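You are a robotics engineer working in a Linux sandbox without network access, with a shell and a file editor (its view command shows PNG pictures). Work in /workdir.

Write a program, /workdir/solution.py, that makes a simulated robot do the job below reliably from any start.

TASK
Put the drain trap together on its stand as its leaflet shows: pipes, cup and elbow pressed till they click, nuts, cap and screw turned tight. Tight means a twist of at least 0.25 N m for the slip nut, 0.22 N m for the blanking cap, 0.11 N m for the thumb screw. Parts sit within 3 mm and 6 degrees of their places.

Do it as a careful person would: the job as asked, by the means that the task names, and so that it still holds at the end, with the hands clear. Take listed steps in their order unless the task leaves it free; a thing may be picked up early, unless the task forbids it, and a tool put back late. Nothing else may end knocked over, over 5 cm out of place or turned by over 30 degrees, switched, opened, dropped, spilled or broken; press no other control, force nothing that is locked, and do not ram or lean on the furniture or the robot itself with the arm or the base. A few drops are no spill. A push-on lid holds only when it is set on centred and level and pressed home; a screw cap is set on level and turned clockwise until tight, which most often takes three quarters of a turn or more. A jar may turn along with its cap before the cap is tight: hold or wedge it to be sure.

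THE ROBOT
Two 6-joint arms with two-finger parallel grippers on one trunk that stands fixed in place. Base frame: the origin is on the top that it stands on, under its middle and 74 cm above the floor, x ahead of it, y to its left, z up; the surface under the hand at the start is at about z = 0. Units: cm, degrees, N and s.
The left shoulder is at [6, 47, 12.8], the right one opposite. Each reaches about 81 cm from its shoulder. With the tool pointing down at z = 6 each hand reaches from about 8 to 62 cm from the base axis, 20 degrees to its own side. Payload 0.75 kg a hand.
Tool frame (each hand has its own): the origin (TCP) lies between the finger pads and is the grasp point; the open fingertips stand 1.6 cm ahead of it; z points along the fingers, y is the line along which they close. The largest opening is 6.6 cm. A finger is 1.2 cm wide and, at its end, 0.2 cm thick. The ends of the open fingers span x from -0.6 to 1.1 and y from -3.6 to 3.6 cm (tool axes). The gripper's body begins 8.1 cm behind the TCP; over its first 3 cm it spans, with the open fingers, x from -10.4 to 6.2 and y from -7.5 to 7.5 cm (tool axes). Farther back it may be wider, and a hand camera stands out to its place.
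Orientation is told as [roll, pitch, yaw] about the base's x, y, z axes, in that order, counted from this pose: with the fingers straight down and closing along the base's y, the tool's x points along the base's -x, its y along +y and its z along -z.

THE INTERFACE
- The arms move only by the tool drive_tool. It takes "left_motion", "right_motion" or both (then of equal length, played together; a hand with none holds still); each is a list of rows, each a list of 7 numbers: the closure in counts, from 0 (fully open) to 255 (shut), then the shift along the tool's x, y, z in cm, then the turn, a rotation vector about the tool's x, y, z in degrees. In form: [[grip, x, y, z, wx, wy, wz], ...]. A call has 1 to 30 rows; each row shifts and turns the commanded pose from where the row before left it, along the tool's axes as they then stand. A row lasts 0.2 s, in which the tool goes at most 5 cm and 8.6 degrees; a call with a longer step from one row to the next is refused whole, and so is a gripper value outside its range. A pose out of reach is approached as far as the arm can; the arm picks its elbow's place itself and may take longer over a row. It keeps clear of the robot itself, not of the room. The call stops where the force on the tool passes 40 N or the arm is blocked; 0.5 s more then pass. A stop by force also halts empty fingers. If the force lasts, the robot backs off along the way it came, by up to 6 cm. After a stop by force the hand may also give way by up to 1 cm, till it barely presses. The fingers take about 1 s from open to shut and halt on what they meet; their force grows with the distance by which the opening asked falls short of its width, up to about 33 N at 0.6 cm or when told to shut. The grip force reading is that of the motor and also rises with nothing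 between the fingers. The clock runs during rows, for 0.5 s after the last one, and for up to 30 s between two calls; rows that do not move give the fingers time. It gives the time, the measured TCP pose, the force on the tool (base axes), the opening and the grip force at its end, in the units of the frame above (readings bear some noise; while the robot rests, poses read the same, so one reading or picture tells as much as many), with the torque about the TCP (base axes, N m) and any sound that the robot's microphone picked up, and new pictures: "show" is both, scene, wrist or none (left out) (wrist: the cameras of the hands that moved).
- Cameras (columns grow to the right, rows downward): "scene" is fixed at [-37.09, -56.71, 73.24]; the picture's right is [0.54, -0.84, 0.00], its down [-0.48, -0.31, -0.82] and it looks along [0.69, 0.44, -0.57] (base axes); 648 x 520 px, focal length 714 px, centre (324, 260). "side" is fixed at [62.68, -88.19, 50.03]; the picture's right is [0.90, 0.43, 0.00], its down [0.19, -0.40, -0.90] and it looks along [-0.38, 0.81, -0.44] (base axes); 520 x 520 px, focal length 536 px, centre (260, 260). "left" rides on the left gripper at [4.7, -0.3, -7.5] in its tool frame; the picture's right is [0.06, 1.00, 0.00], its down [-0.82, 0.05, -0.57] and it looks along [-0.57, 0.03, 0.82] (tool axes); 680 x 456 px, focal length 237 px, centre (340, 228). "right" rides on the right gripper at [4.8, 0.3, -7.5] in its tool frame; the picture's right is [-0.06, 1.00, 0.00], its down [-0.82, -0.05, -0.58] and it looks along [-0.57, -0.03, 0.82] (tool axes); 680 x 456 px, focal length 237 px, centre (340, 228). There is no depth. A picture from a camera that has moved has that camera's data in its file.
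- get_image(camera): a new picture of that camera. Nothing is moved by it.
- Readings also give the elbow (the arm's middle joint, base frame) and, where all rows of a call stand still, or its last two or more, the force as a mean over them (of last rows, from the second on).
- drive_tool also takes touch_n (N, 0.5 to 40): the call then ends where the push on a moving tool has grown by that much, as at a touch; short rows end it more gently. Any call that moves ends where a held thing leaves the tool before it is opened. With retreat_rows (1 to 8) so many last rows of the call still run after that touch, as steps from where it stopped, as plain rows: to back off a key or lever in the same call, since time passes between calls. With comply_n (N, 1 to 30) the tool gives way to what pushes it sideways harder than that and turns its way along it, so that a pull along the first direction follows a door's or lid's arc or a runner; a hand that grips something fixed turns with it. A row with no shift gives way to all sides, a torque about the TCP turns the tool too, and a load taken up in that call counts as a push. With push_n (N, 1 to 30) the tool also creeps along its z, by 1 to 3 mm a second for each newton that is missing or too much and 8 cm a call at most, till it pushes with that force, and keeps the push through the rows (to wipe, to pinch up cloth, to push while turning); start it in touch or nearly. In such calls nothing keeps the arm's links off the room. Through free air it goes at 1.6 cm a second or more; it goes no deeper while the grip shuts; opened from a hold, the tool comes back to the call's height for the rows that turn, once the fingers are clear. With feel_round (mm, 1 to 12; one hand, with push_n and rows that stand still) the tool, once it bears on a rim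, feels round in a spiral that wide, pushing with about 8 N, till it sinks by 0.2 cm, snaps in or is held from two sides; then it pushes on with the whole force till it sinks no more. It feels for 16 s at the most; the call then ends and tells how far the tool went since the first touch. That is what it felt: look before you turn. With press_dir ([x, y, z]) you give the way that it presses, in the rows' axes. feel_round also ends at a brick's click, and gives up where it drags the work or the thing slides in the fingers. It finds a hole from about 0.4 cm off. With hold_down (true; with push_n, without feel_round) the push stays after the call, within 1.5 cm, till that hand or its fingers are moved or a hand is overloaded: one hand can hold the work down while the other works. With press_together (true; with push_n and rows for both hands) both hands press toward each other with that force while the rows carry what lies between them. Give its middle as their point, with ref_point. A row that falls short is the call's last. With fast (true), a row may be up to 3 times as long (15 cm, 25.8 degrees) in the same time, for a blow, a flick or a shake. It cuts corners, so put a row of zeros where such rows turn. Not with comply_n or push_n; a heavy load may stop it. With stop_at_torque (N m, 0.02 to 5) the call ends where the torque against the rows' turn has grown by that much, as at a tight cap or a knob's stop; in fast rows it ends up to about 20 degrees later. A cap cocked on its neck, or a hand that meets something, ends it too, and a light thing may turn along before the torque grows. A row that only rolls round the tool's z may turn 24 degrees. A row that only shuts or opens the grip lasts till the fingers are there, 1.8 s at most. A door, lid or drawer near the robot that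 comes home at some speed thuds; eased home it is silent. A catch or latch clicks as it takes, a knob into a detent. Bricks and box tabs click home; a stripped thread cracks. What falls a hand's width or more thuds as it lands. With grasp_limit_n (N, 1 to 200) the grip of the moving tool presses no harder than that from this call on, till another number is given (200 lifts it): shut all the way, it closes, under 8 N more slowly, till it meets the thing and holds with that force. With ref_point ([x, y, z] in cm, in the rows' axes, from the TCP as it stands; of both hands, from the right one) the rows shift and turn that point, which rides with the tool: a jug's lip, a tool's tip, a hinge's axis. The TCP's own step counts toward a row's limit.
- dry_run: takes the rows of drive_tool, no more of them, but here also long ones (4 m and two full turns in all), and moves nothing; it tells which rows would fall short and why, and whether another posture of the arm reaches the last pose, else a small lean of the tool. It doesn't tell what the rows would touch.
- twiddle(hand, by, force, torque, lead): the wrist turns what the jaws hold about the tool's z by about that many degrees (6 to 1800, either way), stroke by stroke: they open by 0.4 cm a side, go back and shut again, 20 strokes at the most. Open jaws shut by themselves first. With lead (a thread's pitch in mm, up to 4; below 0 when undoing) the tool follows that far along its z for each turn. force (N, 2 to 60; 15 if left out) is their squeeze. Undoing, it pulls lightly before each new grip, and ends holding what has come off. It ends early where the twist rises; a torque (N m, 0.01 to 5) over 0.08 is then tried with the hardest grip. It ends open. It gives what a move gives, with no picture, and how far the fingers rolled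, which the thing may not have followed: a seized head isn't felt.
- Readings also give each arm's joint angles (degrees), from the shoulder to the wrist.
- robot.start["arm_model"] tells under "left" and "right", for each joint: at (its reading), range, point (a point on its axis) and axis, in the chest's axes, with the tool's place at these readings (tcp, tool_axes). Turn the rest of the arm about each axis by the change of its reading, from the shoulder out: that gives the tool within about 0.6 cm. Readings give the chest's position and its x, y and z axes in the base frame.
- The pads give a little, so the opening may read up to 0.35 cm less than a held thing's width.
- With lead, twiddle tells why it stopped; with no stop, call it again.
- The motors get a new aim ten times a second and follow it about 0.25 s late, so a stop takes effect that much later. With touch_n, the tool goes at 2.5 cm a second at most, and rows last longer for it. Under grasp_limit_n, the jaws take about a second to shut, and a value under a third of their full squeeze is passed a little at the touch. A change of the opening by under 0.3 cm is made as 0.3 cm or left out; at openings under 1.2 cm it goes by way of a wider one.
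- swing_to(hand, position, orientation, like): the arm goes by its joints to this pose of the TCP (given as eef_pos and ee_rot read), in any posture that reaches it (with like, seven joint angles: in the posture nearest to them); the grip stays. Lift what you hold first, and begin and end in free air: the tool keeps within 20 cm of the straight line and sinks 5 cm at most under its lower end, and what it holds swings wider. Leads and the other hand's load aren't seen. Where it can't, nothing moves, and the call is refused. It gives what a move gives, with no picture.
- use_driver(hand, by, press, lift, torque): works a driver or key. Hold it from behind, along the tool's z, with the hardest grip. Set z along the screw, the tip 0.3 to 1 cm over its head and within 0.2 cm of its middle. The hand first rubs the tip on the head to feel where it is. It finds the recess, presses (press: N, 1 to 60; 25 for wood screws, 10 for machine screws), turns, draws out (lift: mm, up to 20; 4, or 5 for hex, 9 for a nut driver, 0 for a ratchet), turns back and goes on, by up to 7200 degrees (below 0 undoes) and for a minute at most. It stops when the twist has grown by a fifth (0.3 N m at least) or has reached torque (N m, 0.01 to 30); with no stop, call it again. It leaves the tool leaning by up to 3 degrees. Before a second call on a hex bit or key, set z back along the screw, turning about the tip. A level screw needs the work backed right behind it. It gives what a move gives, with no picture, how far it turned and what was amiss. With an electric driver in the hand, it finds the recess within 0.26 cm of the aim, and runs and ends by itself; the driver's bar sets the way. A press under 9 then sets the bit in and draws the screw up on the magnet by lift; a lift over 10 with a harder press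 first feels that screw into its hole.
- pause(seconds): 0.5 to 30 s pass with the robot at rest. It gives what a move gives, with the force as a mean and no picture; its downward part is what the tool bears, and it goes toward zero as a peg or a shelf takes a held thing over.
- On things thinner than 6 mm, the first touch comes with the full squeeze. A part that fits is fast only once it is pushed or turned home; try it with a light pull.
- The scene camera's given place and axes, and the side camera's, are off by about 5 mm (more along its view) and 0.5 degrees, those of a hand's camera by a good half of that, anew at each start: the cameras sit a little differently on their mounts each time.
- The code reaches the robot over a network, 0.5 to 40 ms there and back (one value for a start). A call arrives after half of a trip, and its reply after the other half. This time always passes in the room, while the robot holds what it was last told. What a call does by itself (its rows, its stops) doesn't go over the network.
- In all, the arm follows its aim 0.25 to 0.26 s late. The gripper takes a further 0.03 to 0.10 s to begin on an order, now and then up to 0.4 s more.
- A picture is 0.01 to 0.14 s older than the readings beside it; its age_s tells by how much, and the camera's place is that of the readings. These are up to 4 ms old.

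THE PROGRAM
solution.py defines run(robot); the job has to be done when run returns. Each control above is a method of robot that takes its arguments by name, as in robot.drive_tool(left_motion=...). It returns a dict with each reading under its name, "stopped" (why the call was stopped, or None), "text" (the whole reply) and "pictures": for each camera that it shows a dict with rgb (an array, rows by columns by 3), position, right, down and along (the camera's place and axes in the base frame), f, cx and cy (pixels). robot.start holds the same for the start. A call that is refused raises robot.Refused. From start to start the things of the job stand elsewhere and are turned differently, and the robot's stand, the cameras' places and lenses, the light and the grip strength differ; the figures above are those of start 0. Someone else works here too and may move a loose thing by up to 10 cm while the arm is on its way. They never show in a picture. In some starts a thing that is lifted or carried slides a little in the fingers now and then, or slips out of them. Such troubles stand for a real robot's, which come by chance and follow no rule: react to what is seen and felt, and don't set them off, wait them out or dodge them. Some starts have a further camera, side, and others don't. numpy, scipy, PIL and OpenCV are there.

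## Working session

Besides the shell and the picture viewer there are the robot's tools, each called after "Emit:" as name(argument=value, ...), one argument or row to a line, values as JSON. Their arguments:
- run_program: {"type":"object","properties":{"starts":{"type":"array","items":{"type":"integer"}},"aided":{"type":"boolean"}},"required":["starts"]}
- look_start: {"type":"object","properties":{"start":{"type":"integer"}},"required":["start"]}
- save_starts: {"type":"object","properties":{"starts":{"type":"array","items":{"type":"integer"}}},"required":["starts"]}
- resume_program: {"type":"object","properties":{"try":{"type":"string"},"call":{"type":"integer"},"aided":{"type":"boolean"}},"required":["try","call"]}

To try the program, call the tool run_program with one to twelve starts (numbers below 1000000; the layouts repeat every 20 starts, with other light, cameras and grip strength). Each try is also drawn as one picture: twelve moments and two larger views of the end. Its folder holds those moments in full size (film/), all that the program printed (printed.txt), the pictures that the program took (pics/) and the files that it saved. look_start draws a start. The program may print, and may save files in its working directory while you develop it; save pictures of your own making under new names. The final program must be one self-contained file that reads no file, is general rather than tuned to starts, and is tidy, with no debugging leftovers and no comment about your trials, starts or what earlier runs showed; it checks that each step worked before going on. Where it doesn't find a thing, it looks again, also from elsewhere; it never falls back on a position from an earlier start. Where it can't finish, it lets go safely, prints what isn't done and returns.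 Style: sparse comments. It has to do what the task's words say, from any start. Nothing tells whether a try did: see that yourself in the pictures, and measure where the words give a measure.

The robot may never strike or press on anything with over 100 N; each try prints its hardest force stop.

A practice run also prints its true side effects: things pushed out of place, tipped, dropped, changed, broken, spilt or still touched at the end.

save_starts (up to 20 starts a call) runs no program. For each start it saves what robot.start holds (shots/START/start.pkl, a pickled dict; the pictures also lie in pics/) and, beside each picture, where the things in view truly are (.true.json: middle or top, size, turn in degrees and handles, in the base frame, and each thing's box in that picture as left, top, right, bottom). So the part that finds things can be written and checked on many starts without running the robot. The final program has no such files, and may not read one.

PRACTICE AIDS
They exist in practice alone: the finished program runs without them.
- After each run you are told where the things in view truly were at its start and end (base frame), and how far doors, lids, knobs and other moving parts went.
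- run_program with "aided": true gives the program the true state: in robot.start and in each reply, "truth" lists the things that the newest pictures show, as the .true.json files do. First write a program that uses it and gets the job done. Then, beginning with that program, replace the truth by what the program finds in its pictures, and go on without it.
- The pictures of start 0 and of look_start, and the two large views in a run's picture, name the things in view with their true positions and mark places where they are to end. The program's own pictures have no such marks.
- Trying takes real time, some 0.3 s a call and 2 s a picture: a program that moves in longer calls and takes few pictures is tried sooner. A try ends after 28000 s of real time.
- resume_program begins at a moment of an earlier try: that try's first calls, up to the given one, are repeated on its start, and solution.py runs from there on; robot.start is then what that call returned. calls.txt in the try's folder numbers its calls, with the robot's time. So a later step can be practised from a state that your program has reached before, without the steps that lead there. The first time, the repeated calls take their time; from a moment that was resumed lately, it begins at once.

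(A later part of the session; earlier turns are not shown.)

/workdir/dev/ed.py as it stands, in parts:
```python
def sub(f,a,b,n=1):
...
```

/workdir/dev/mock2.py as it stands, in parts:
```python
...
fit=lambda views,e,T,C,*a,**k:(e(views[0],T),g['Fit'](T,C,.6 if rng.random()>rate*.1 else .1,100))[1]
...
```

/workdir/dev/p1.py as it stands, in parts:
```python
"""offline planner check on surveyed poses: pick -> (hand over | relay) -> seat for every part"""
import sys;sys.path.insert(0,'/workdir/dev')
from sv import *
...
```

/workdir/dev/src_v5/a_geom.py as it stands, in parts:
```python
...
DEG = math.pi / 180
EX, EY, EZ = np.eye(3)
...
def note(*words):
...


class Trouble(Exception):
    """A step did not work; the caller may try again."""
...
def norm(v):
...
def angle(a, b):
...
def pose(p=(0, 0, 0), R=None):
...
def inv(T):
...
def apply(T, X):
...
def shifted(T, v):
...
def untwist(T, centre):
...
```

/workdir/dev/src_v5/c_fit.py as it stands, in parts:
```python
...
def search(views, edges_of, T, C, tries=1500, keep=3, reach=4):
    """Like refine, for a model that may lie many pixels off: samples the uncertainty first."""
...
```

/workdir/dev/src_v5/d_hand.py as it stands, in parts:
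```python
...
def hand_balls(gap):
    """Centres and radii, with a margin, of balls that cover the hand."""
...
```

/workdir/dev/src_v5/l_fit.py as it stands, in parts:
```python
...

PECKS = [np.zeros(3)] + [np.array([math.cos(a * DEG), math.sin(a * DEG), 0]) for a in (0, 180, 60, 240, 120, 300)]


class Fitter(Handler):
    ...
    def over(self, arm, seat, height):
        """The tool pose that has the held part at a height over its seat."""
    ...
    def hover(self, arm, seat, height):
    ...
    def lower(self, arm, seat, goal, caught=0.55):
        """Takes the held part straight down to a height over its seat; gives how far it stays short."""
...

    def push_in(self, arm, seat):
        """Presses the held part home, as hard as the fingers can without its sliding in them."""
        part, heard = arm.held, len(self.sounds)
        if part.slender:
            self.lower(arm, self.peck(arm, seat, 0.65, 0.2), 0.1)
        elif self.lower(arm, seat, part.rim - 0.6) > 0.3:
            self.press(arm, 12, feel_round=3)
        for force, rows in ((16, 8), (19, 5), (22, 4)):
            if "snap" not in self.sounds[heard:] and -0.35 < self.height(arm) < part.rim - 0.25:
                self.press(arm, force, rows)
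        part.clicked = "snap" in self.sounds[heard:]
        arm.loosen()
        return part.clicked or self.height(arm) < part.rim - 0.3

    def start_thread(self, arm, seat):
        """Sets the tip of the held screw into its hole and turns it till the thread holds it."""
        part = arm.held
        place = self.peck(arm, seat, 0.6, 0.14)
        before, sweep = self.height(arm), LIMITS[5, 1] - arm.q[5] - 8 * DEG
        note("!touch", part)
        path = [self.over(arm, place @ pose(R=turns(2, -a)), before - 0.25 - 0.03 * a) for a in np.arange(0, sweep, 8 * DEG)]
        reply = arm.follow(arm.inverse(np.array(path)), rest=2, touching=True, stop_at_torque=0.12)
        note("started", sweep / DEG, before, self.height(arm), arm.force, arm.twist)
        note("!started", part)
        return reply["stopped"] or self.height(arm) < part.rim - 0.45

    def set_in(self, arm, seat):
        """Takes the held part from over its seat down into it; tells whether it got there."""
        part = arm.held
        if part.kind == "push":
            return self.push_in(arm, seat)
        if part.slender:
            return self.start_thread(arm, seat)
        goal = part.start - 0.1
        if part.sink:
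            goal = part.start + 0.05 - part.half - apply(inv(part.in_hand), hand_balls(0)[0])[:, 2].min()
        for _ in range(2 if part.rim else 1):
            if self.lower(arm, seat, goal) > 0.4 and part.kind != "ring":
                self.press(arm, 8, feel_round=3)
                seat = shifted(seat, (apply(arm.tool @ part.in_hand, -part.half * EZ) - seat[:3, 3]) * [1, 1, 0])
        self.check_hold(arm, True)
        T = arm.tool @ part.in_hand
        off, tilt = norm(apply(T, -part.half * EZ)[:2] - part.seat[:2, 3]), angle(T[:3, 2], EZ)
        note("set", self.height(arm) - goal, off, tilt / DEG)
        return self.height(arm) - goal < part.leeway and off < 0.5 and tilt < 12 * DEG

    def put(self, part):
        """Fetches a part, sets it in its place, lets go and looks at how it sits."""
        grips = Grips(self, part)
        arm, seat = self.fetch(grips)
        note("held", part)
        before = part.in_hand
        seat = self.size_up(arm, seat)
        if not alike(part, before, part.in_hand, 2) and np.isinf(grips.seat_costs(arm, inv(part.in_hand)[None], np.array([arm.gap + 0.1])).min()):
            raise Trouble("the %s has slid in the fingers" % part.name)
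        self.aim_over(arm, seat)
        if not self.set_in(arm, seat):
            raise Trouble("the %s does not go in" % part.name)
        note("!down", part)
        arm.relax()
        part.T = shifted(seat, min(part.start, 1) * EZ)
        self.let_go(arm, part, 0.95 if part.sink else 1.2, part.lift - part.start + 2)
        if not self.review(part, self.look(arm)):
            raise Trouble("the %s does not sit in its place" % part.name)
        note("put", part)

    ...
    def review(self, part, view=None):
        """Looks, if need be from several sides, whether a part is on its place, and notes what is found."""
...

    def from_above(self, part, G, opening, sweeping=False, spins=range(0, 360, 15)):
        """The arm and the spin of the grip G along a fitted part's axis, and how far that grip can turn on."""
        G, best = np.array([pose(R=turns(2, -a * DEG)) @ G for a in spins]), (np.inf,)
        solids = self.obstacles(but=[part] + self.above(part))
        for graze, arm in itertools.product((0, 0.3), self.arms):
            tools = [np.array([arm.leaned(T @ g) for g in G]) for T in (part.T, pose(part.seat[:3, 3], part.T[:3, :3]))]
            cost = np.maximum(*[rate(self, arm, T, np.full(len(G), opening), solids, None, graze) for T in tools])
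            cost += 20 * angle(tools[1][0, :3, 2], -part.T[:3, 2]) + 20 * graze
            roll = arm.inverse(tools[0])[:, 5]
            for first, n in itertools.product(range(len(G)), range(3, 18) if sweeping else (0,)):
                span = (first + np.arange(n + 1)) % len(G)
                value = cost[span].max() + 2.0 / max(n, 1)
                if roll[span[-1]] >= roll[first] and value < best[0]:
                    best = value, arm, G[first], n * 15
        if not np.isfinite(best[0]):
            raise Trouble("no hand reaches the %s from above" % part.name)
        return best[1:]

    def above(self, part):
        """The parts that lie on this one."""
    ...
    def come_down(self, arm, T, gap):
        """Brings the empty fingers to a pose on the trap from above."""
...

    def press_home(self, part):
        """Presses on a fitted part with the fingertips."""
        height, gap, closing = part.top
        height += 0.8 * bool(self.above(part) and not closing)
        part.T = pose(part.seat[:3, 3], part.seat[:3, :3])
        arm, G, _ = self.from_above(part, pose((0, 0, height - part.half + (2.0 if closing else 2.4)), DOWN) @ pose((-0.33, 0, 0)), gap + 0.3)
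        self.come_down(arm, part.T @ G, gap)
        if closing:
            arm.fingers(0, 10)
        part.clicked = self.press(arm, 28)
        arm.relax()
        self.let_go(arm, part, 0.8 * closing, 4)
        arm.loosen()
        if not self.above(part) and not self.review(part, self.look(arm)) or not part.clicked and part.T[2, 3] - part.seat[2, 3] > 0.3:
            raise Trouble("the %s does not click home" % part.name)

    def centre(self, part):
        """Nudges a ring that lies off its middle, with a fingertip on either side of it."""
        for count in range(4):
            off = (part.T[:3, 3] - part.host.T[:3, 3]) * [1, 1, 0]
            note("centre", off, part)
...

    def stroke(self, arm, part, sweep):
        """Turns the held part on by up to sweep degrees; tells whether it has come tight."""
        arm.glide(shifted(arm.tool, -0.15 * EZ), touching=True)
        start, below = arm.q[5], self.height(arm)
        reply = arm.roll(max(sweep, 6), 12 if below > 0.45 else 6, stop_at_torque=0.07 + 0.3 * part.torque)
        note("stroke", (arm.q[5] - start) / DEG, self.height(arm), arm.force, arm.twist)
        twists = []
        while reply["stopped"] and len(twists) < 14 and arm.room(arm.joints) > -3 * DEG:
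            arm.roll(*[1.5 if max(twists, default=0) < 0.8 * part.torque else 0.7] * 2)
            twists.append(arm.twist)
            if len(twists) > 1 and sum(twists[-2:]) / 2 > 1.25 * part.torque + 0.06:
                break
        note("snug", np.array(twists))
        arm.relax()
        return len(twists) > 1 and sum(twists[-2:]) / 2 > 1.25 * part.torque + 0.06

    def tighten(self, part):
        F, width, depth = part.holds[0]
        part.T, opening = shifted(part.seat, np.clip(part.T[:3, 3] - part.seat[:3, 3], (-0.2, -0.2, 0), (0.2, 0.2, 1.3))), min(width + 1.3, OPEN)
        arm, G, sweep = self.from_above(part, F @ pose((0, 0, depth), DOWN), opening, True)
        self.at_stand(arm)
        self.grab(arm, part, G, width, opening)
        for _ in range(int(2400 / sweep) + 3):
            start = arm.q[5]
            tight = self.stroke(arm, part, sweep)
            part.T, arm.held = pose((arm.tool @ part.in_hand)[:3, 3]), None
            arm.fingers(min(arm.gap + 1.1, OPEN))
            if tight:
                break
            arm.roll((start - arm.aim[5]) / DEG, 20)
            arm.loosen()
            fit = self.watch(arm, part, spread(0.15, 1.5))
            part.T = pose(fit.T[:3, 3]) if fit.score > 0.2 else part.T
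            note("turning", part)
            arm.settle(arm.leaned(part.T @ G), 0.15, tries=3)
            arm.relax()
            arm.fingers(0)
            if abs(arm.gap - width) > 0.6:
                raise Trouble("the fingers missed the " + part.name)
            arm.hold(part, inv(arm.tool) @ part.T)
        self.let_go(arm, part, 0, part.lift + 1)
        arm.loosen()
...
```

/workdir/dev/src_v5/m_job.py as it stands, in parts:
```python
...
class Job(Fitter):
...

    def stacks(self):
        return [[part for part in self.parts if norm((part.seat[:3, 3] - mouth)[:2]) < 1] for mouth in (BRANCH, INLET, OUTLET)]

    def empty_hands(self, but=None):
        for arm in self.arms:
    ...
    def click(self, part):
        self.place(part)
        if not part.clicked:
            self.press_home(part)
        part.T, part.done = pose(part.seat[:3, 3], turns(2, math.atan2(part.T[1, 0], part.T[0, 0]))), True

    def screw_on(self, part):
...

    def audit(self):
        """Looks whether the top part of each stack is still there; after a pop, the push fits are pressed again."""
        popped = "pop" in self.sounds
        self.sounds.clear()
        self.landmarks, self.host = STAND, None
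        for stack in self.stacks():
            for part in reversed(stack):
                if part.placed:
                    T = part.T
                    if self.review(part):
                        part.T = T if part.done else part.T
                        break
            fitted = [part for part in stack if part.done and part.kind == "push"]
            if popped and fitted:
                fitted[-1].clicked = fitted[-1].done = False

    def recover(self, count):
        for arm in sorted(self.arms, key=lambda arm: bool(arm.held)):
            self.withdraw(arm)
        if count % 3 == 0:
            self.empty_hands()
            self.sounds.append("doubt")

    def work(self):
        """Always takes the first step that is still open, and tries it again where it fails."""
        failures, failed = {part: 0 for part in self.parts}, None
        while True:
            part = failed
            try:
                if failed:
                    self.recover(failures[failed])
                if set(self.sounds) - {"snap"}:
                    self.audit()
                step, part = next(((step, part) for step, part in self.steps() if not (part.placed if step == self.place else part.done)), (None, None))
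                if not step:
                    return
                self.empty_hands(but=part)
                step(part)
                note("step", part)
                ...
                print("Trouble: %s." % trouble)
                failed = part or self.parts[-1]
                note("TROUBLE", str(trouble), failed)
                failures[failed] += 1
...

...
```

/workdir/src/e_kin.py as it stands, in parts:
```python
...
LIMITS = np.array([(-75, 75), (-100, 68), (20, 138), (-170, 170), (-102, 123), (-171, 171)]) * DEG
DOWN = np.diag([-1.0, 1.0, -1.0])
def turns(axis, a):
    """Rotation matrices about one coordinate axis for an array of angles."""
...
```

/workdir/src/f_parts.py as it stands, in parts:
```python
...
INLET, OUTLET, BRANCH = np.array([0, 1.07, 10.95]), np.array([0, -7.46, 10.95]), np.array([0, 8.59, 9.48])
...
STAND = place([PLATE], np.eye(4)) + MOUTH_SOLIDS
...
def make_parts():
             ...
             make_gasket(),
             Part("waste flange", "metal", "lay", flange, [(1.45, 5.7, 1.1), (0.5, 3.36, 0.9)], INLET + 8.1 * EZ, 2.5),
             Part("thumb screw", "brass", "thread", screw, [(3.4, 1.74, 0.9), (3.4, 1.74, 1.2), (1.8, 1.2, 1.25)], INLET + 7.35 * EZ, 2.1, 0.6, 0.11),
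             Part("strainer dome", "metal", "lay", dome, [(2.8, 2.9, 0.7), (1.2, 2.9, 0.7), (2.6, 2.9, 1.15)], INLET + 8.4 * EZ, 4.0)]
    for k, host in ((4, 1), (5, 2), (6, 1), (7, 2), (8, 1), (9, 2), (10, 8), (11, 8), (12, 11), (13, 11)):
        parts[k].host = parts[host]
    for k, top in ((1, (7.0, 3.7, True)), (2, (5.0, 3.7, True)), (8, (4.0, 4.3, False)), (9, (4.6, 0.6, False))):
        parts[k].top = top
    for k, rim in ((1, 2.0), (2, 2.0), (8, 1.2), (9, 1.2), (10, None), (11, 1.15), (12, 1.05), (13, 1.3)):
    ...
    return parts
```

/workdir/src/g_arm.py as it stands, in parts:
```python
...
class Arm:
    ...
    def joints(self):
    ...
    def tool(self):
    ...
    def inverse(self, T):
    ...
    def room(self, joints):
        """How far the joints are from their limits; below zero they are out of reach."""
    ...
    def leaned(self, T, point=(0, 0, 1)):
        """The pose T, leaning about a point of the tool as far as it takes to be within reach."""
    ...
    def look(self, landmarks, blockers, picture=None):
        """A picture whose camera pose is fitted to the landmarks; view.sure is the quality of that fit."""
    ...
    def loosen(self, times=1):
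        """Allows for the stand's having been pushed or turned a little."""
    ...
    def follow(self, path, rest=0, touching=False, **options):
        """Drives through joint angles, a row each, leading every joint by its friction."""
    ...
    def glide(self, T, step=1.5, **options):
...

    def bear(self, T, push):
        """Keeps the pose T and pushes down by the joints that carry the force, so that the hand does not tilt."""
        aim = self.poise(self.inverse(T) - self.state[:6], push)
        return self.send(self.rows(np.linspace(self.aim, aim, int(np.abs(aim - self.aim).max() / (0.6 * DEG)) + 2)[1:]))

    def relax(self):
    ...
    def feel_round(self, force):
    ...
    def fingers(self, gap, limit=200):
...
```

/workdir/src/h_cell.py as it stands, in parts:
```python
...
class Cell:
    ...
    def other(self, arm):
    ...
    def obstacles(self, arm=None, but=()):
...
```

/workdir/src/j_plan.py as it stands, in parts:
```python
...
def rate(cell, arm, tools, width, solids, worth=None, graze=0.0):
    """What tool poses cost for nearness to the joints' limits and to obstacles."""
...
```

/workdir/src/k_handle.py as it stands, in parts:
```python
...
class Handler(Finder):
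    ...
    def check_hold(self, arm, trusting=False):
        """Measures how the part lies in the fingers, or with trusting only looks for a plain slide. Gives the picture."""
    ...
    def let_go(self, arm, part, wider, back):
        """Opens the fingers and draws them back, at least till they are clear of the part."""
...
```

```bash
cd /workdir; cat src/i_find.py | sed -n 150,280p
```

```text
    if part.name == "strainer dome":
        area += slots(T, view)
    return area * (2.5 if part.colour in VIVID else 1) + (fit.score - chance) * fit.count * 3 * max(depth, 6) / view.f


def guesses(part, view, xy):
    """Rough poses of a part near xy that suit a picture, the best first."""
    grid = np.stack(np.meshgrid(*[np.arange(-6, 7) * 0.28] * 2), -1).reshape(-1, 2) + xy
    ranked, maps = [], view.maps()
    for R in postures(part):
        places = np.c_[grid, resting(part, R, grid)]
        T = pose(places[len(places) // 2], R)
        X, tangent, w = view.edges(part.solids(T), (), 5.0)
        if len(X):
            uv, n, G = view.lines(X, tangent, T[:3, 3])
            way = np.rint(np.arctan2(n[:, 1], n[:, 0]) * 8 / math.pi).astype(int) % 8
            ij = ((uv[:, :, None] + G[:, :, :3] @ (places - T[:3, 3]).T) / 2 + 0.5).astype(int)
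            value = w @ (maps[way[:, None], np.clip(ij[:, 1], 0, maps.shape[1] - 1), np.clip(ij[:, 0], 0, maps.shape[2] - 1)] - 0.15)
            ranked.append((value.max(), pose(places[np.argmax(value)], R)))
    ranked.sort(key=lambda entry: -entry[0])
    ranked = ranked[:30] + [entry for entry in ranked[30:] if entry[1][2, 2] > 0.999]
    return [T for _, T in sorted(ranked, key=lambda entry: -entry[0] * (1 - 0.1 * oddness(part, entry[1])))]


def alike(part, A, B, times=1):
    turn = apart(A, B)[1] if len(part.spins) == 1 else angle(A[:3, 2], B[:3, 2])
    return apart(A, B)[0] < 0.25 * times and turn < 5 * DEG * times


def locate(part, views, starts, scene):
    """The pose, among those near the given ones, that the pictures bear out best; the first picture is the nearest."""
    edges_of, fits = edges_for(part.shapes, [solid for solid in scene if solid[0] not in (BOARD, TABLE, LEAFLETS)]), []
    for T in starts:
        fit = refine(views[:1], edges_of, T, spread((0.3, 0.3, 0.15), 5 if abs(T[2, 2]) < 0.999 else (1, 1, 5)), reach=4)
        if not any(alike(part, fit.T, other.T) for other in fits):
            fit.merit = evidence(part, fit, views[0], scene) - oddness(part, fit.T)
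            fits.append(fit)
    fits = sorted(fits, key=lambda fit: -fit.merit)[:4]
    for fit in fits:
        if fit.merit > max(fits[0].merit - 10, 0):
            for view in views[1:]:
                fit.merit += 0.6 * evidence(part, refine([view], edges_of, fit.T, spread(0.35, 2), reach=5), view, scene)
    return max(fits, key=lambda fit: fit.merit, default=None)


def assign(parts, table, depth=4):
    """Total merit and the fit for each part (or None), such that no two of them fill the same room."""
    merit = np.array([[fit.merit if fit else 0.0 for fit in row] + [2.0] * len(parts) for row in table])
    chosen = [(i, j) for i, j in zip(*linear_sum_assignment(-merit)) if j < len(table[i]) and table[i][j]]
    for (i, j), (k, n) in itertools.combinations(chosen, 2):
        A, B = table[i][j].T, table[k][n].T
        if apart(A, B)[0] < 1.2 or (parts[i].shapes[0].distance(apply(inv(table[i][j].T @ parts[i].shapes[0].at) @ B, parts[k].skin)) < 0).mean() > 0.15:
            options = []
            for a, b in sorted(((i, j), (k, n)), key=lambda cell: merit[cell])[:1 + (depth > 0)]:
                fewer = [[None if fit is table[a][b] else fit for fit in row] for row in table]
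                options.append(assign(parts, fewer, depth - 1))
            return max(options, key=lambda option: option[0])
    fits = dict(chosen)
    return sum(merit[cell] - 2 for cell in chosen), [table[i][fits[i]] if i in fits else None for i in range(len(parts))]


class Finder(Cell):
    def prepare(self, view):
        """Readies a picture for the search for parts, by blanking the edges that the furniture explains."""
        view.wood = view.arm.wood
        X = view.edges(place([BOARD, PLATE, LEAFLETS], np.eye(4)), SCREENS, 1.0)[0]
        view.ignored = np.rint(view.project(X)[0])
        view.lighten()
        return view

    def scenery(self):
        return LANDMARKS + SCREENS + ROOM + [solid for part in self.parts if part.placed for solid in part.solids()]

    def sweep(self, places):
        """Pictures of the places from well above, and the colour of the board in them."""
        views = []
        for x, y in places:
            try:
                views.append(self.sight(np.array([x, y, 1.5]), 22, (36, 48), more=UNSEEN, arms=[self.arms[int(y < 0)]]))
                views[-1].lighten()
            except Trouble:
                continue
        board = np.stack(np.meshgrid(np.arange(6, 17), np.arange(-32, 33), [BOARD_TOP + 0.05]), -1).reshape(-1, 3)
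        for arm in self.arms:
            own = [view for view in views if view.arm is arm]
            if arm.wood is None and own:
                colours = [view.look_up(view.rgb, view.project(board[shows(view, board, SCREENS + LANDMARKS)])[0]) for view in own]
                arm.wood = np.median(tints(np.concatenate(colours)), 1)
        return [self.prepare(view) for view in views]

    def survey(self):
        """Finds all the parts that are not yet on the trap."""
        loose = [part for part in self.parts if not part.placed and all(arm.held is not part for arm in self.arms)]
        kinds, scene, views, columns, examined = {part.name: part for part in loose}, self.scenery(), [], [], []
        for part in loose:
            part.T = None
        self.landmarks, self.host = LANDMARKS, None
        for places in SURVEYS:
            views += self.sweep([(x, y * arm.side) for arm in self.arms for x, y in places])
            for name, T in PEGGED:
                near = best_views(views, T[:3, 3], scene)[:2]
                if name in kinds and near:
                    columns.append({name: locate(kinds[name], near, [T], [solid for solid in scene if solid[0] not in PEGS])})
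                    columns[-1][name].merit += oddness(kinds[name], columns[-1][name].T)
                    if columns[-1][name].merit > 8:
                        examined.append((family(kinds[name]), T[:3, 3], kinds[name].radius + 0.6))
                    note("pegged", name, columns[-1][name].merit)
            found = [(colour, P) for colour in {family(part) for part in loose if part.T is None} for _, P in spots(views, colour, scene)]
            for colour, P in sorted(found, key=lambda spot: spot[1][1]):
                if any(colour == other and norm((P - Q)[:2]) < radius for other, Q, radius in examined):
                    continue
                examined.append((colour, P, 1.2))
                try:
                    views.append(self.prepare(self.sight(P, 14, more=UNSEEN)))
                except Trouble:
                    pass
                near = best_views(views, P, scene)[:3]
                if near:
                    columns.append({name: locate(part, near, guesses(part, near[0], P[:2])[:8], scene) for name, part in kinds.items() if family(part) == colour})
                    for view in views:
                        view.lighten()
                    note("spot", P, near[0], {name: round(fit.merit, 1) for name, fit in columns[-1].items() if fit and fit.merit > 3})
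            for part, fit in zip(loose, assign(loose, [[column.get(part.name) for column in columns] for part in loose])[1]):
                part.T = fit.T if fit else None
                note("found", part.name, fit.merit if fit else 0, part)
            if all(part.T is not None for part in loose):
                break
```

```bash
cd /workdir/dev; cat > /tmp/e2.py <<'E'
import sys,re;sys.path.insert(0,'/workdir/dev')
from ed import *
s=open('/workdir/src/l_fit.py').read()
def swap(name,new):
    global s
    m=re.search(r'    def %s\(.*?(?=\n    def |\Z)'%name,s,re.S);assert m,name
    s=s[:m.start()]+new.strip('\n')+'\n'+s[m.end():]
swap('peck','''
    def peck(self, arm, seat, goal, radius):
        """Tries places round the seat till the held part gets past the rim, toward a height; gives the place where it did."""
        part = arm.held
        for way in PECKS:
            place = shifted(seat, radius * turns(2, arm.joints[0]) @ way)
            if way.any():
                height = max(self.height(arm), part.rim) + 0.4
                arm.glide(shifted(arm.tool, 0.5 * EZ), 0.5, rest=1)
                self.hover(arm, place, height)
            if self.lower(arm, place, goal) < 0.55 * (part.rim - goal):
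                return place
        raise Trouble("the %s does not find its way in" % part.name)
''')
swap('press','''
    def press(self, arm, most):
        """Pushes straight down, harder step by step, till no joint is open; tells whether that came about."""
        start, sunk = arm.tool, 0
        for force in range(15, most + 1, 4):
            if self.ears.open and sunk > -0.9:
                arm.bear(shifted(start, sunk * EZ), force)
                sunk = min(arm.tool[2, 3] - start[2, 3], 0)
                note("pressed", force, untwist(arm.tool @ inv(start), apply(start, EZ)), arm.force, self.ears.open)
        arm.bear(shifted(start, sunk * EZ), 0)
        note("eased", untwist(arm.tool @ inv(start), apply(start, EZ)), arm.force, self.ears.open)
        return not self.ears.open
''')
swap('push_in','''
    def push_in(self, arm, seat):
        """Presses the held part home, as hard as the fingers can without its sliding in them."""
        part = arm.held
        self.lower(arm, self.peck(arm, seat, part.rim - 0.65, 0.2), 0.15)
        self.ears.open += 1
        part.clicked = self.press(arm, 31)
        arm.loosen()
        return True
''')
swap('start_thread','''
    def start_thread(self, arm, seat):
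        """Sets the tip of the held screw into its hole and turns it till the thread holds it."""
        part = arm.held
        place = self.peck(arm, seat, part.rim - 0.7, 0.14)
        before, sweep = self.height(arm), min(LIMITS[5, 1] - arm.q[5] - 8 * DEG, 200 * DEG)
        note("!touch", part)
        arm.fingers(0, GENTLE)
        path = [self.over(arm, place @ pose(R=turns(2, -a)), min(before, 0.4) - 0.3 - 0.04 * a) for a in np.arange(0, sweep, 8 * DEG)]
        reply = arm.follow(arm.inverse(np.array(path)), rest=2, touching=True, stop_at_torque=0.12)
        note("started", sweep / DEG, before, self.height(arm), arm.force, arm.twist)
        note("!started", part)
        return reply["stopped"] or self.height(arm) < part.rim - 0.4
''')
swap('set_in','''
    def set_in(self, arm, seat):
        """Takes the held part from over its seat down into it; tells whether it got there."""
        part = arm.held
        if part.kind == "push":
            return self.push_in(arm, seat)
        if part.slender:
            return self.start_thread(arm, seat)
        if part.rim:
            return self.peck(arm, seat, part.start, 0.16) is not None
        goal = part.start - 0.1
        if part.sink:
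            goal = part.start + 0.05 - part.half - apply(inv(part.in_hand), hand_balls(0)[0])[:, 2].min()
        if self.lower(arm, seat, goal) > 0.4 and part.kind != "ring":
            arm.feel_round(8)
        self.check_hold(arm, True)
        T = arm.tool @ part.in_hand
        off, tilt = norm(apply(T, -part.half * EZ)[:2] - part.seat[:2, 3]), angle(T[:3, 2], EZ)
        note("set", self.height(arm) - goal, off, tilt / DEG)
        return self.height(arm) - goal < part.leeway and off < 0.5 and tilt < 12 * DEG
''')
swap('from_above','''
    def from_above(self, part, G, opening, sweeping=False, spins=range(0, 360, 15)):
        """The arm and the spin of the grip G along a fitted part's axis, and how far that grip can turn on."""
        G, best = np.array([pose(R=turns(2, -a * DEG)) @ G for a in spins]), (np.inf,)
        solids = self.obstacles(but=[part] if sweeping else self.stack(part))
        for graze, arm in itertools.product((0, 0.3), self.arms):
            tools = [np.array([arm.leaned(T @ g) for g in G]) for T in (part.T, pose(part.seat[:3, 3], part.T[:3, :3]))]
            cost = np.maximum(*[rate(self, arm, T, np.full(len(G), opening), solids, None, graze) for T in tools])
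            cost += 20 * angle(tools[1][0, :3, 2], -part.T[:3, 2]) + 20 * graze
            roll = arm.inverse(tools[0])[:, 5]
            for first, n in itertools.product(range(len(G)), range(3, 18) if sweeping else (0,)):
                span = (first + np.arange(n + 1)) % len(G)
                value = cost[span].max() + (2.0 / n if sweeping else 0.1 * abs(roll[first] - arm.joints[5]))
                if roll[span[-1]] >= roll[first] and value < best[0]:
                    best = value, arm, G[first], n * 15
        if not np.isfinite(best[0]):
            raise Trouble("no hand reaches the %s from above" % part.name)
        return best[1:]
''')
swap('above','''
    def stack(self, part):
        """The parts that share an axis with this one, in the order in which they go on."""
        return [other for other in self.parts if norm((other.seat - part.seat)[:2, 3]) < 1]
''')
swap('press_home','''
    def press_home(self, part):
        """Presses with the fingertips on the middle of a stack's top part, till the joints under it click."""
        height, gap, closing = part.top
        seat = shifted(part.seat, 0.35 * (part.kind == "thread" and not part.done) * EZ)
        part.T = pose(np.r_[part.T[:2, 3], seat[2, 3]], seat[:3, :3])
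        arm, G, _ = self.from_above(part, pose((0, 0, height - part.half + 2.15), DOWN) @ pose((-0.33, 0, 0)), gap + 0.3)
        self.come_down(arm, part.T @ G, gap)
        if closing:
            arm.fingers(0, 10)
        for T in (part.T, seat):
            arm.glide(arm.leaned(shifted(T @ G, -0.7 * EZ)), 0.4, rest=1, touching=True)
        clicked = self.press(arm, 35)
        note("!home", part)
        self.let_go(arm, part, 0.8 * closing, 4)
        arm.loosen()
        if not self.review(part, self.look(arm)) or not clicked and part.T[2, 3] - seat[2, 3] > 0.3:
            raise Trouble("the %s does not click home" % part.name)
        return clicked
''')
swap('stroke','''
    def stroke(self, arm, part, sweep):
        """Turns the held part on by up to sweep degrees; tells whether it has come tight."""
        pieces, start = [(sweep, 200)], arm.q[5]
        if part.slender:    # the stack gives under little side load, so the hand eases off often and grips hard only at the end
            pieces = [((sweep - 30) / (sweep // 75 + 1), GENTLE)] * (sweep // 75 + 1) + [(30, 200)]
        for turn, squeeze in pieces:
            if self.ears.open and part.slender:
                arm.fingers(0)
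                self.press(arm, 31)
            arm.bear(arm.tool, PUSH, grasp_limit_n=squeeze)
            reply = arm.roll(turn, 12 if self.height(arm) > 0.45 or squeeze < 200 else 6, stop_at_torque=0.07 + 0.3 * part.torque)
            note("piece", (arm.q[5] - start) / DEG, self.height(arm), arm.force, arm.twist, self.ears.open)
            if reply["stopped"]:
                break
        note("!stroke", part)
        twists = []
        while reply["stopped"] and len(twists) < 14 and arm.room(arm.joints) > -3 * DEG:
            arm.roll(*[1.5 if max(twists, default=0) < 0.8 * part.torque else 0.7] * 2, grasp_limit_n=200)
            twists.append(arm.twist)
            if len(twists) > 1 and sum(twists[-2:]) / 2 > 1.25 * part.torque + 0.06:
                break
        note("snug", np.array(twists))
        arm.relax()
        return len(twists) > 1 and sum(twists[-2:]) / 2 > 1.25 * part.torque + 0.06
''')
s=s.replace('''for a in (0, 180, 60, 240, 120, 300)]
''','''for a in (0, 180, 60, 240, 120, 300)]
GENTLE, PUSH = 12, 9
''')
s=s.replace('''            part.T = pose(fit.T[:3, 3]) if fit.score > 0.2 else part.T
''','''            if part.slender:
                part.T = pose(np.r_[part.T[:2, 3], part.seat[2, 3] + 0.15])
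            elif fit.score > 0.2:
                part.T = pose(fit.T[:3, 3])
''')
s=s.replace('''            arm.relax()
            arm.fingers(0)
''','''            arm.relax()
            arm.fingers(0, GENTLE if part.slender else 200)
''')
s=s.replace('''            part.T, arm.held = pose((arm.tool @ part.in_hand)[:3, 3]), None
''','''            part.T, arm.held = pose((arm.tool @ inv(G))[:3, 3]), None
''')
open('/workdir/src/l_fit.py','w').write(s)
sub('g','''    def bear(self, T, push):''','''    def bear(self, T, push, **options):''')
sub('g','''/ (0.6 * DEG)) + 2)[1:]))''','''/ (0.6 * DEG)) + 2)[1:]), **options)''')
sub('f','''((1, (7.0, 3.7, True)), (2, (5.0, 3.7, True)), (8, (4.0, 4.3, False)), (9, (4.6, 0.6, False))):
        parts[k].top = top''','''((1, 7.0), (2, 5.0), (8, 2.7), (9, 4.6), (11, 0.35), (12, 4.1), (13, 3.8)):
        parts[k].top = (top, 3.7, True) if k < 3 else (top, 0.5, False)''')
sub('f','''INLET + 8.1 * EZ, 2.5),''','''INLET + 8.1 * EZ, 2.5, 0.4),''')
sub('f','''INLET + 8.4 * EZ, 4.0)]''','''INLET + 8.4 * EZ, 4.0, 0.2)]''')
sub('m','''    def stacks(self):
        return [[part for part in self.parts if norm((part.seat[:3, 3] - mouth)[:2]) < 1] for mouth in (BRANCH, INLET, OUTLET)]

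''','')
sub('m','''        if not part.clicked:
            self.press_home(part)
''','''        if not part.clicked:
            self.ears.open = max(self.ears.open, 1)
            self.press_home(part)
''')
s=open('/workdir/src/m_job.py').read()
swap('audit','''
    def audit(self):
        """Looks whether the top part of each stack is still there."""
        self.ears.alarm, self.landmarks, self.host = False, STAND, None
        for base in self.parts[:3]:
            for part in reversed(self.stack(base)):
                if part.placed:
                    T = part.T
                    if self.review(part):
                        part.T = T if part.done else part.T
                        break

    def secure(self, near):
        """Presses the push fits home again after one was heard to give, first those near the last work."""
        self.empty_hands()
        for pipe in sorted(self.parts[1:3], key=lambda pipe: norm((pipe.seat - near.seat)[:2, 3])):
            for part in reversed(self.stack(pipe)):
                if self.ears.open and part.placed and part.top:
                    T = part.T
                    if self.review(part):
                        self.press_home(part)
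                        part.T = T if part.done else part.T
                        break
        self.ears.open = 0
''')
s=s.replace('''            self.sounds.append("doubt")''','''            self.ears.alarm = True''')
s=s.replace('''        failures, failed = {part: 0 for part in self.parts}, None
        while True:
            part = failed
            try:
                if failed:
                    self.recover(failures[failed])
                if set(self.sounds) - {"snap"}:
                    self.audit()
''','''        failures, failed, part = {part: 0 for part in self.parts}, None, self.parts[0]
        while True:
            try:
                if failed:
                    self.recover(failures[failed])
                if self.ears.alarm:
                    self.audit()
                if self.ears.open:
                    self.secure(part)
''')
s=s.replace('''                failed = part or self.parts[-1]
''','''                failed = part
''')
open('/workdir/src/m_job.py','w').write(s)
E
python3 /tmp/e2.py; cat mock2.py; sed -n '/def tighten/,$p' ../src/l_fit.py
```

```text
"""crash test of the whole job: blind kinematic robot, fits always agree. mock2.py START [fail rate]"""
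import sys,os,runpy,pickle,numpy as np
from mock import Mock
s=int(sys.argv[1]);rate=float(sys.argv[2]) if len(sys.argv)>2 else 0;os.environ['START']=str(s);os.makedirs('/tmp/mock%d'%s,exist_ok=True);os.chdir('/tmp/mock%d'%s)
g={};exec(compile(open('/workdir/solution.py').read(),'/workdir/solution.py','exec'),g);rng=np.random.default_rng(s)
g['FRICTION']*=1e-3;g['SAG']*=0
class M(Mock):
    def drive_tool(m,**k):
        r=Mock.drive_tool(m,**k);job=g['JOB'][0]
        for a in job.arms:
            if a.name+'_motion' in k:
                if a.grip==255: m.gap[a.name]=r[a.name+'_finger_gap']=W[0]-.1
                if 'push_n' in k and rng.random()<.5: r['text']='heard: snap'+' pop'*(rng.random()<rate)
                if 'stop_at_torque' in k and rng.random()<.5: r['stopped']='torque'
                if a.held and rng.random()<rate*.05: r['text']='the held thing left the tool'
            r[a.name+'_torque']=[0,0,.5]
        return r
W=[0];grab=g['Handler'].grab
def gr(self,arm,part,G,width,o): W[0]=width;grab(self,arm,part,G,width,o)
g['Handler'].grab=gr
fit=lambda views,e,T,C,*a,**k:(e(views[0],T),g['Fit'](T,C,.6 if rng.random()>rate*.1 else .1,100))[1]
real=g['search'];find=g['Cell'].find_stand
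def fs(self): find(self);g['search']=g['refine']=fit;g['evidence']=lambda *a:10;g['guesses']=lambda p,v,xy:[p.T]
g['Cell'].find_stand=fs
def survey(self):
    for a in self.arms: a.wood=(1,0,0)
    for p,T in zip(self.parts,pickle.load(open(f'/tmp/poses{s}.pkl','rb'))):
        if not p.placed: p.T=T
g['Finder'].survey=survey
st=g['Fitter'].stroke
def stroke(self,arm,part,sweep):
    t=st(self,arm,part,sweep)
    if t: part.in_hand=g['inv'](arm.tool)@part.seat
    return t
g['Fitter'].stroke=stroke
sy=g['Fitter'].spy
def spy(self,part,view,T):
    f=sy(self,part,view,g['pose'](part.seat[:3,3]+[.2*(rng.random()<.5)*(part.name=='waste gasket'),0,0],T[:3,:3]));return f
g['Fitter'].spy=spy
m=M(s);g['run'](m);print('calls',m.n)
    def tighten(self, part):
        F, width, depth = part.holds[0]
        part.T, opening = shifted(part.seat, np.clip(part.T[:3, 3] - part.seat[:3, 3], (-0.2, -0.2, 0), (0.2, 0.2, 1.3))), min(width + 1.3, OPEN)
        arm, G, sweep = self.from_above(part, F @ pose((0, 0, depth), DOWN), opening, True)
        self.at_stand(arm)
        self.grab(arm, part, G, width, opening)
        for _ in range(int(2400 / sweep) + 3):
            start = arm.q[5]
            tight = self.stroke(arm, part, sweep)
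            part.T, arm.held = pose((arm.tool @ inv(G))[:3, 3]), None
            arm.fingers(min(arm.gap + 1.1, OPEN))
            if tight:
                break
            arm.roll((start - arm.aim[5]) / DEG, 20)
            arm.loosen()
            fit = self.watch(arm, part, spread(0.15, 1.5))
            if part.slender:
                part.T = pose(np.r_[part.T[:2, 3], part.seat[2, 3] + 0.15])
            elif fit.score > 0.2:
                part.T = pose(fit.T[:3, 3])
            note("turning", part)
            arm.settle(arm.leaned(part.T @ G), 0.15, tries=3)
            arm.relax()
            arm.fingers(0, GENTLE if part.slender else 200)
            if abs(arm.gap - width) > 0.6:
                raise Trouble("the fingers missed the " + part.name)
            arm.hold(part, inv(arm.tool) @ part.T)
        self.let_go(arm, part, 0, part.lift + 1)
        arm.loosen()
        seated = self.review(part, self.look(arm))
        note("tight", part)
        if not tight or not seated or part.T[2, 3] - part.seat[2, 3] > 0.45:
            raise Trouble("the %s does not come down tight" % part.name)
```

```bash
cd /workdir; ls; wc -l src/*.py dev/*.py; cat dev/mk.sh; cat src/m_job.py
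```

```text
dev
pics
runs
shots
show_true.py
solution.py
src
start0
v
   113 src/a_geom.py
   176 src/b_shapes.py
   186 src/c_fit.py
    57 src/d_hand.py
    60 src/e_kin.py
   138 src/f_parts.py
   264 src/g_arm.py
   176 src/h_cell.py
   276 src/i_find.py
   157 src/j_plan.py
   169 src/k_handle.py
   314 src/l_fit.py
   132 src/m_job.py
    21 dev/c1.py
    34 dev/cal2.py
    14 dev/ck.py
    28 dev/d1.py
    24 dev/d2.py
    27 dev/d3.py
     8 dev/d4.py
    37 dev/d5.py
     7 dev/d6.py
    19 dev/d7.py
    23 dev/dr.py
    18 dev/dr2.py
    97 dev/dv.py
    13 dev/e1.py
    29 dev/e2.py
    21 dev/e3.py
    34 dev/e4.py
    39 dev/e5.py
     3 dev/ed.py
    18 dev/el.py
    32 dev/fing.py
    49 dev/fing2.py
    23 dev/g1.py
     9 dev/h1.py
    94 dev/harness.py
    12 dev/kin.py
    17 dev/kp.py
    32 dev/lib0.py
     4 dev/m1.py
    38 dev/mock.py
    40 dev/mock2.py
    14 dev/mont.py
    17 dev/mv.py
    21 dev/mv2.py
    11 dev/mvs.py
    13 dev/o1.py
    15 dev/o2.py
     8 dev/o3.py
    57 dev/p1.py
     9 dev/p2.py
    60 dev/p3.py
    22 dev/small.py
    33 dev/stiff.py
    29 dev/sv.py
    21 dev/t1.py
    21 dev/w1.py
    39 dev/w2.py
    10 dev/w3.py
    37 dev/w4.py
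    23 dev/w5.py
     7 dev/w6.py
    20 dev/x1.py
     9 dev/x10.py
    13 dev/x11.py
    34 dev/x2.py
    12 dev/x3.py
    25 dev/x4.py
    14 dev/x5.py
    27 dev/x6.py
    24 dev/x7.py
    27 dev/x8.py
    17 dev/x9.py
  3771 total
#!/bin/bash
# mk.sh NAME [run tag]
cd /workdir; { cat src/[a-y]_*.py dev/harness.py; if [ -n "$2" ]; then echo "RESUME=('$2','$3')"; else echo "RESUME=None"; fi; cat dev/$1.py; } > solution.py; python3 -c "compile(open('solution.py').read(),'s','exec')"
if [ -n "$2" ]; then grep "checkpoint $3 " runs/$2/log.txt; fi


# ---------------------------------------------------------------- the job

class Job(Fitter):
    def steps(self):
        """The leaflet's order. Both nuts go on before either is turned, as they take the seals down."""
        washer, long_pipe, short_pipe, cap, seal, other_seal, nut, other_nut, cup, elbow, gasket, flange, screw, dome = self.parts
        return [(self.place, washer), (self.click, long_pipe), (self.click, short_pipe), (self.screw_on, cap), (self.place, seal),
                (self.place, other_seal), (self.place, nut), (self.place, other_nut), (self.screw_on, nut), (self.screw_on, other_nut),
                (self.click, cup), (self.click, elbow), (self.lay_true, gasket), (self.place, flange), (self.screw_on, screw), (self.place, dome)]

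    def empty_hands(self, but=None):
        for arm in self.arms:
            if arm.held and arm.held is not but:
                self.lay_down(Grips(self, arm.held), arm)

    def place(self, part):
        if part.placed:
            return
        if all(arm.held is not part for arm in self.arms):
            if part.T is None:
                self.survey()
            self.choose_twin(part)
            if part.T is None and self.review(part):
                return
            if part.T is None:
                raise Trouble("the %s is not to be found" % part.name)
        self.put(part)

    def choose_twin(self, part):
        """Of two like parts, the inlet gets the one that lies on its side."""
        for twin in self.parts:
            if twin.name == part.name and twin is not part and not twin.placed and twin.T is not None:
                if part.T is None or (twin.T[1, 3] - part.T[1, 3]) * (part.seat[1, 3] - twin.seat[1, 3]) > 0:
                    part.T, twin.T = twin.T, part.T

    def click(self, part):
        self.place(part)
        if not part.clicked:
            self.ears.open = max(self.ears.open, 1)
            self.press_home(part)
        part.T, part.done = pose(part.seat[:3, 3], turns(2, math.atan2(part.T[1, 0], part.T[0, 0]))), True

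    def screw_on(self, part):
        self.place(part)
        self.tighten(part)
        part.T, part.done = part.seat.copy(), True

    def lay_true(self, part):
        self.place(part)
        self.centre(part)
        part.T, part.done = pose(np.r_[part.T[:2, 3], part.seat[2, 3]]), True

    def audit(self):
        """Looks whether the top part of each stack is still there."""
        self.ears.alarm, self.landmarks, self.host = False, STAND, None
        for base in self.parts[:3]:
            for part in reversed(self.stack(base)):
                if part.placed:
                    T = part.T
                    if self.review(part):
                        part.T = T if part.done else part.T
                        break

    def secure(self, near):
        """Presses the push fits home again after one was heard to give, first those near the last work."""
        self.empty_hands()
        for pipe in sorted(self.parts[1:3], key=lambda pipe: norm((pipe.seat - near.seat)[:2, 3])):
            for part in reversed(self.stack(pipe)):
                if self.ears.open and part.placed and part.top:
                    T = part.T
                    if self.review(part):
                        self.press_home(part)
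                        part.T = T if part.done else part.T
                        break
        self.ears.open = 0

    def recover(self, count):
        for arm in sorted(self.arms, key=lambda arm: bool(arm.held)):
            self.withdraw(arm)
        if count % 3 == 0:
            self.empty_hands()
            self.ears.alarm = True

    def work(self):
        """Always takes the first step that is still open, and tries it again where it fails."""
        failures, failed, part = {part: 0 for part in self.parts}, None, self.parts[0]
        while True:
            try:
                if failed:
                    self.recover(failures[failed])
                if self.ears.alarm:
                    self.audit()
                if self.ears.open:
                    self.secure(part)
                step, part = next(((step, part) for step, part in self.steps() if not (part.placed if step == self.place else part.done)), (None, None))
                if not step:
                    return
                self.empty_hands(but=part)
                step(part)
                note("step", part)
                failed = None
            except (Trouble, self.robot.Refused) as trouble:
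                print("Trouble: %s." % trouble)
                failed = part
                note("TROUBLE", str(trouble), failed)
                failures[failed] += 1
                if failures[failed] > 10:
                    raise Trouble("the %s could not be fitted" % failed.name)
                if failures[failed] % 4 == 0 and not failed.placed:
                    failed.T = None

    def stand_clear(self):
        for arm in self.arms:
            try:
                self.withdraw(arm)
                if arm.held:
                    self.lay_down(Grips(self, arm.held), arm)
                self.park(arm)
            except (Trouble, self.robot.Refused) as trouble:
                print("While standing clear: %s." % trouble)


def run(robot):
    job = Job(robot)
    try:
        job.find_stand()
        job.work()
    except Trouble as trouble:
        print("Stopped: %s. Not done: %s." % (trouble, ", ".join(part.name for part in job.parts if not part.finished())))
    job.stand_clear()
```

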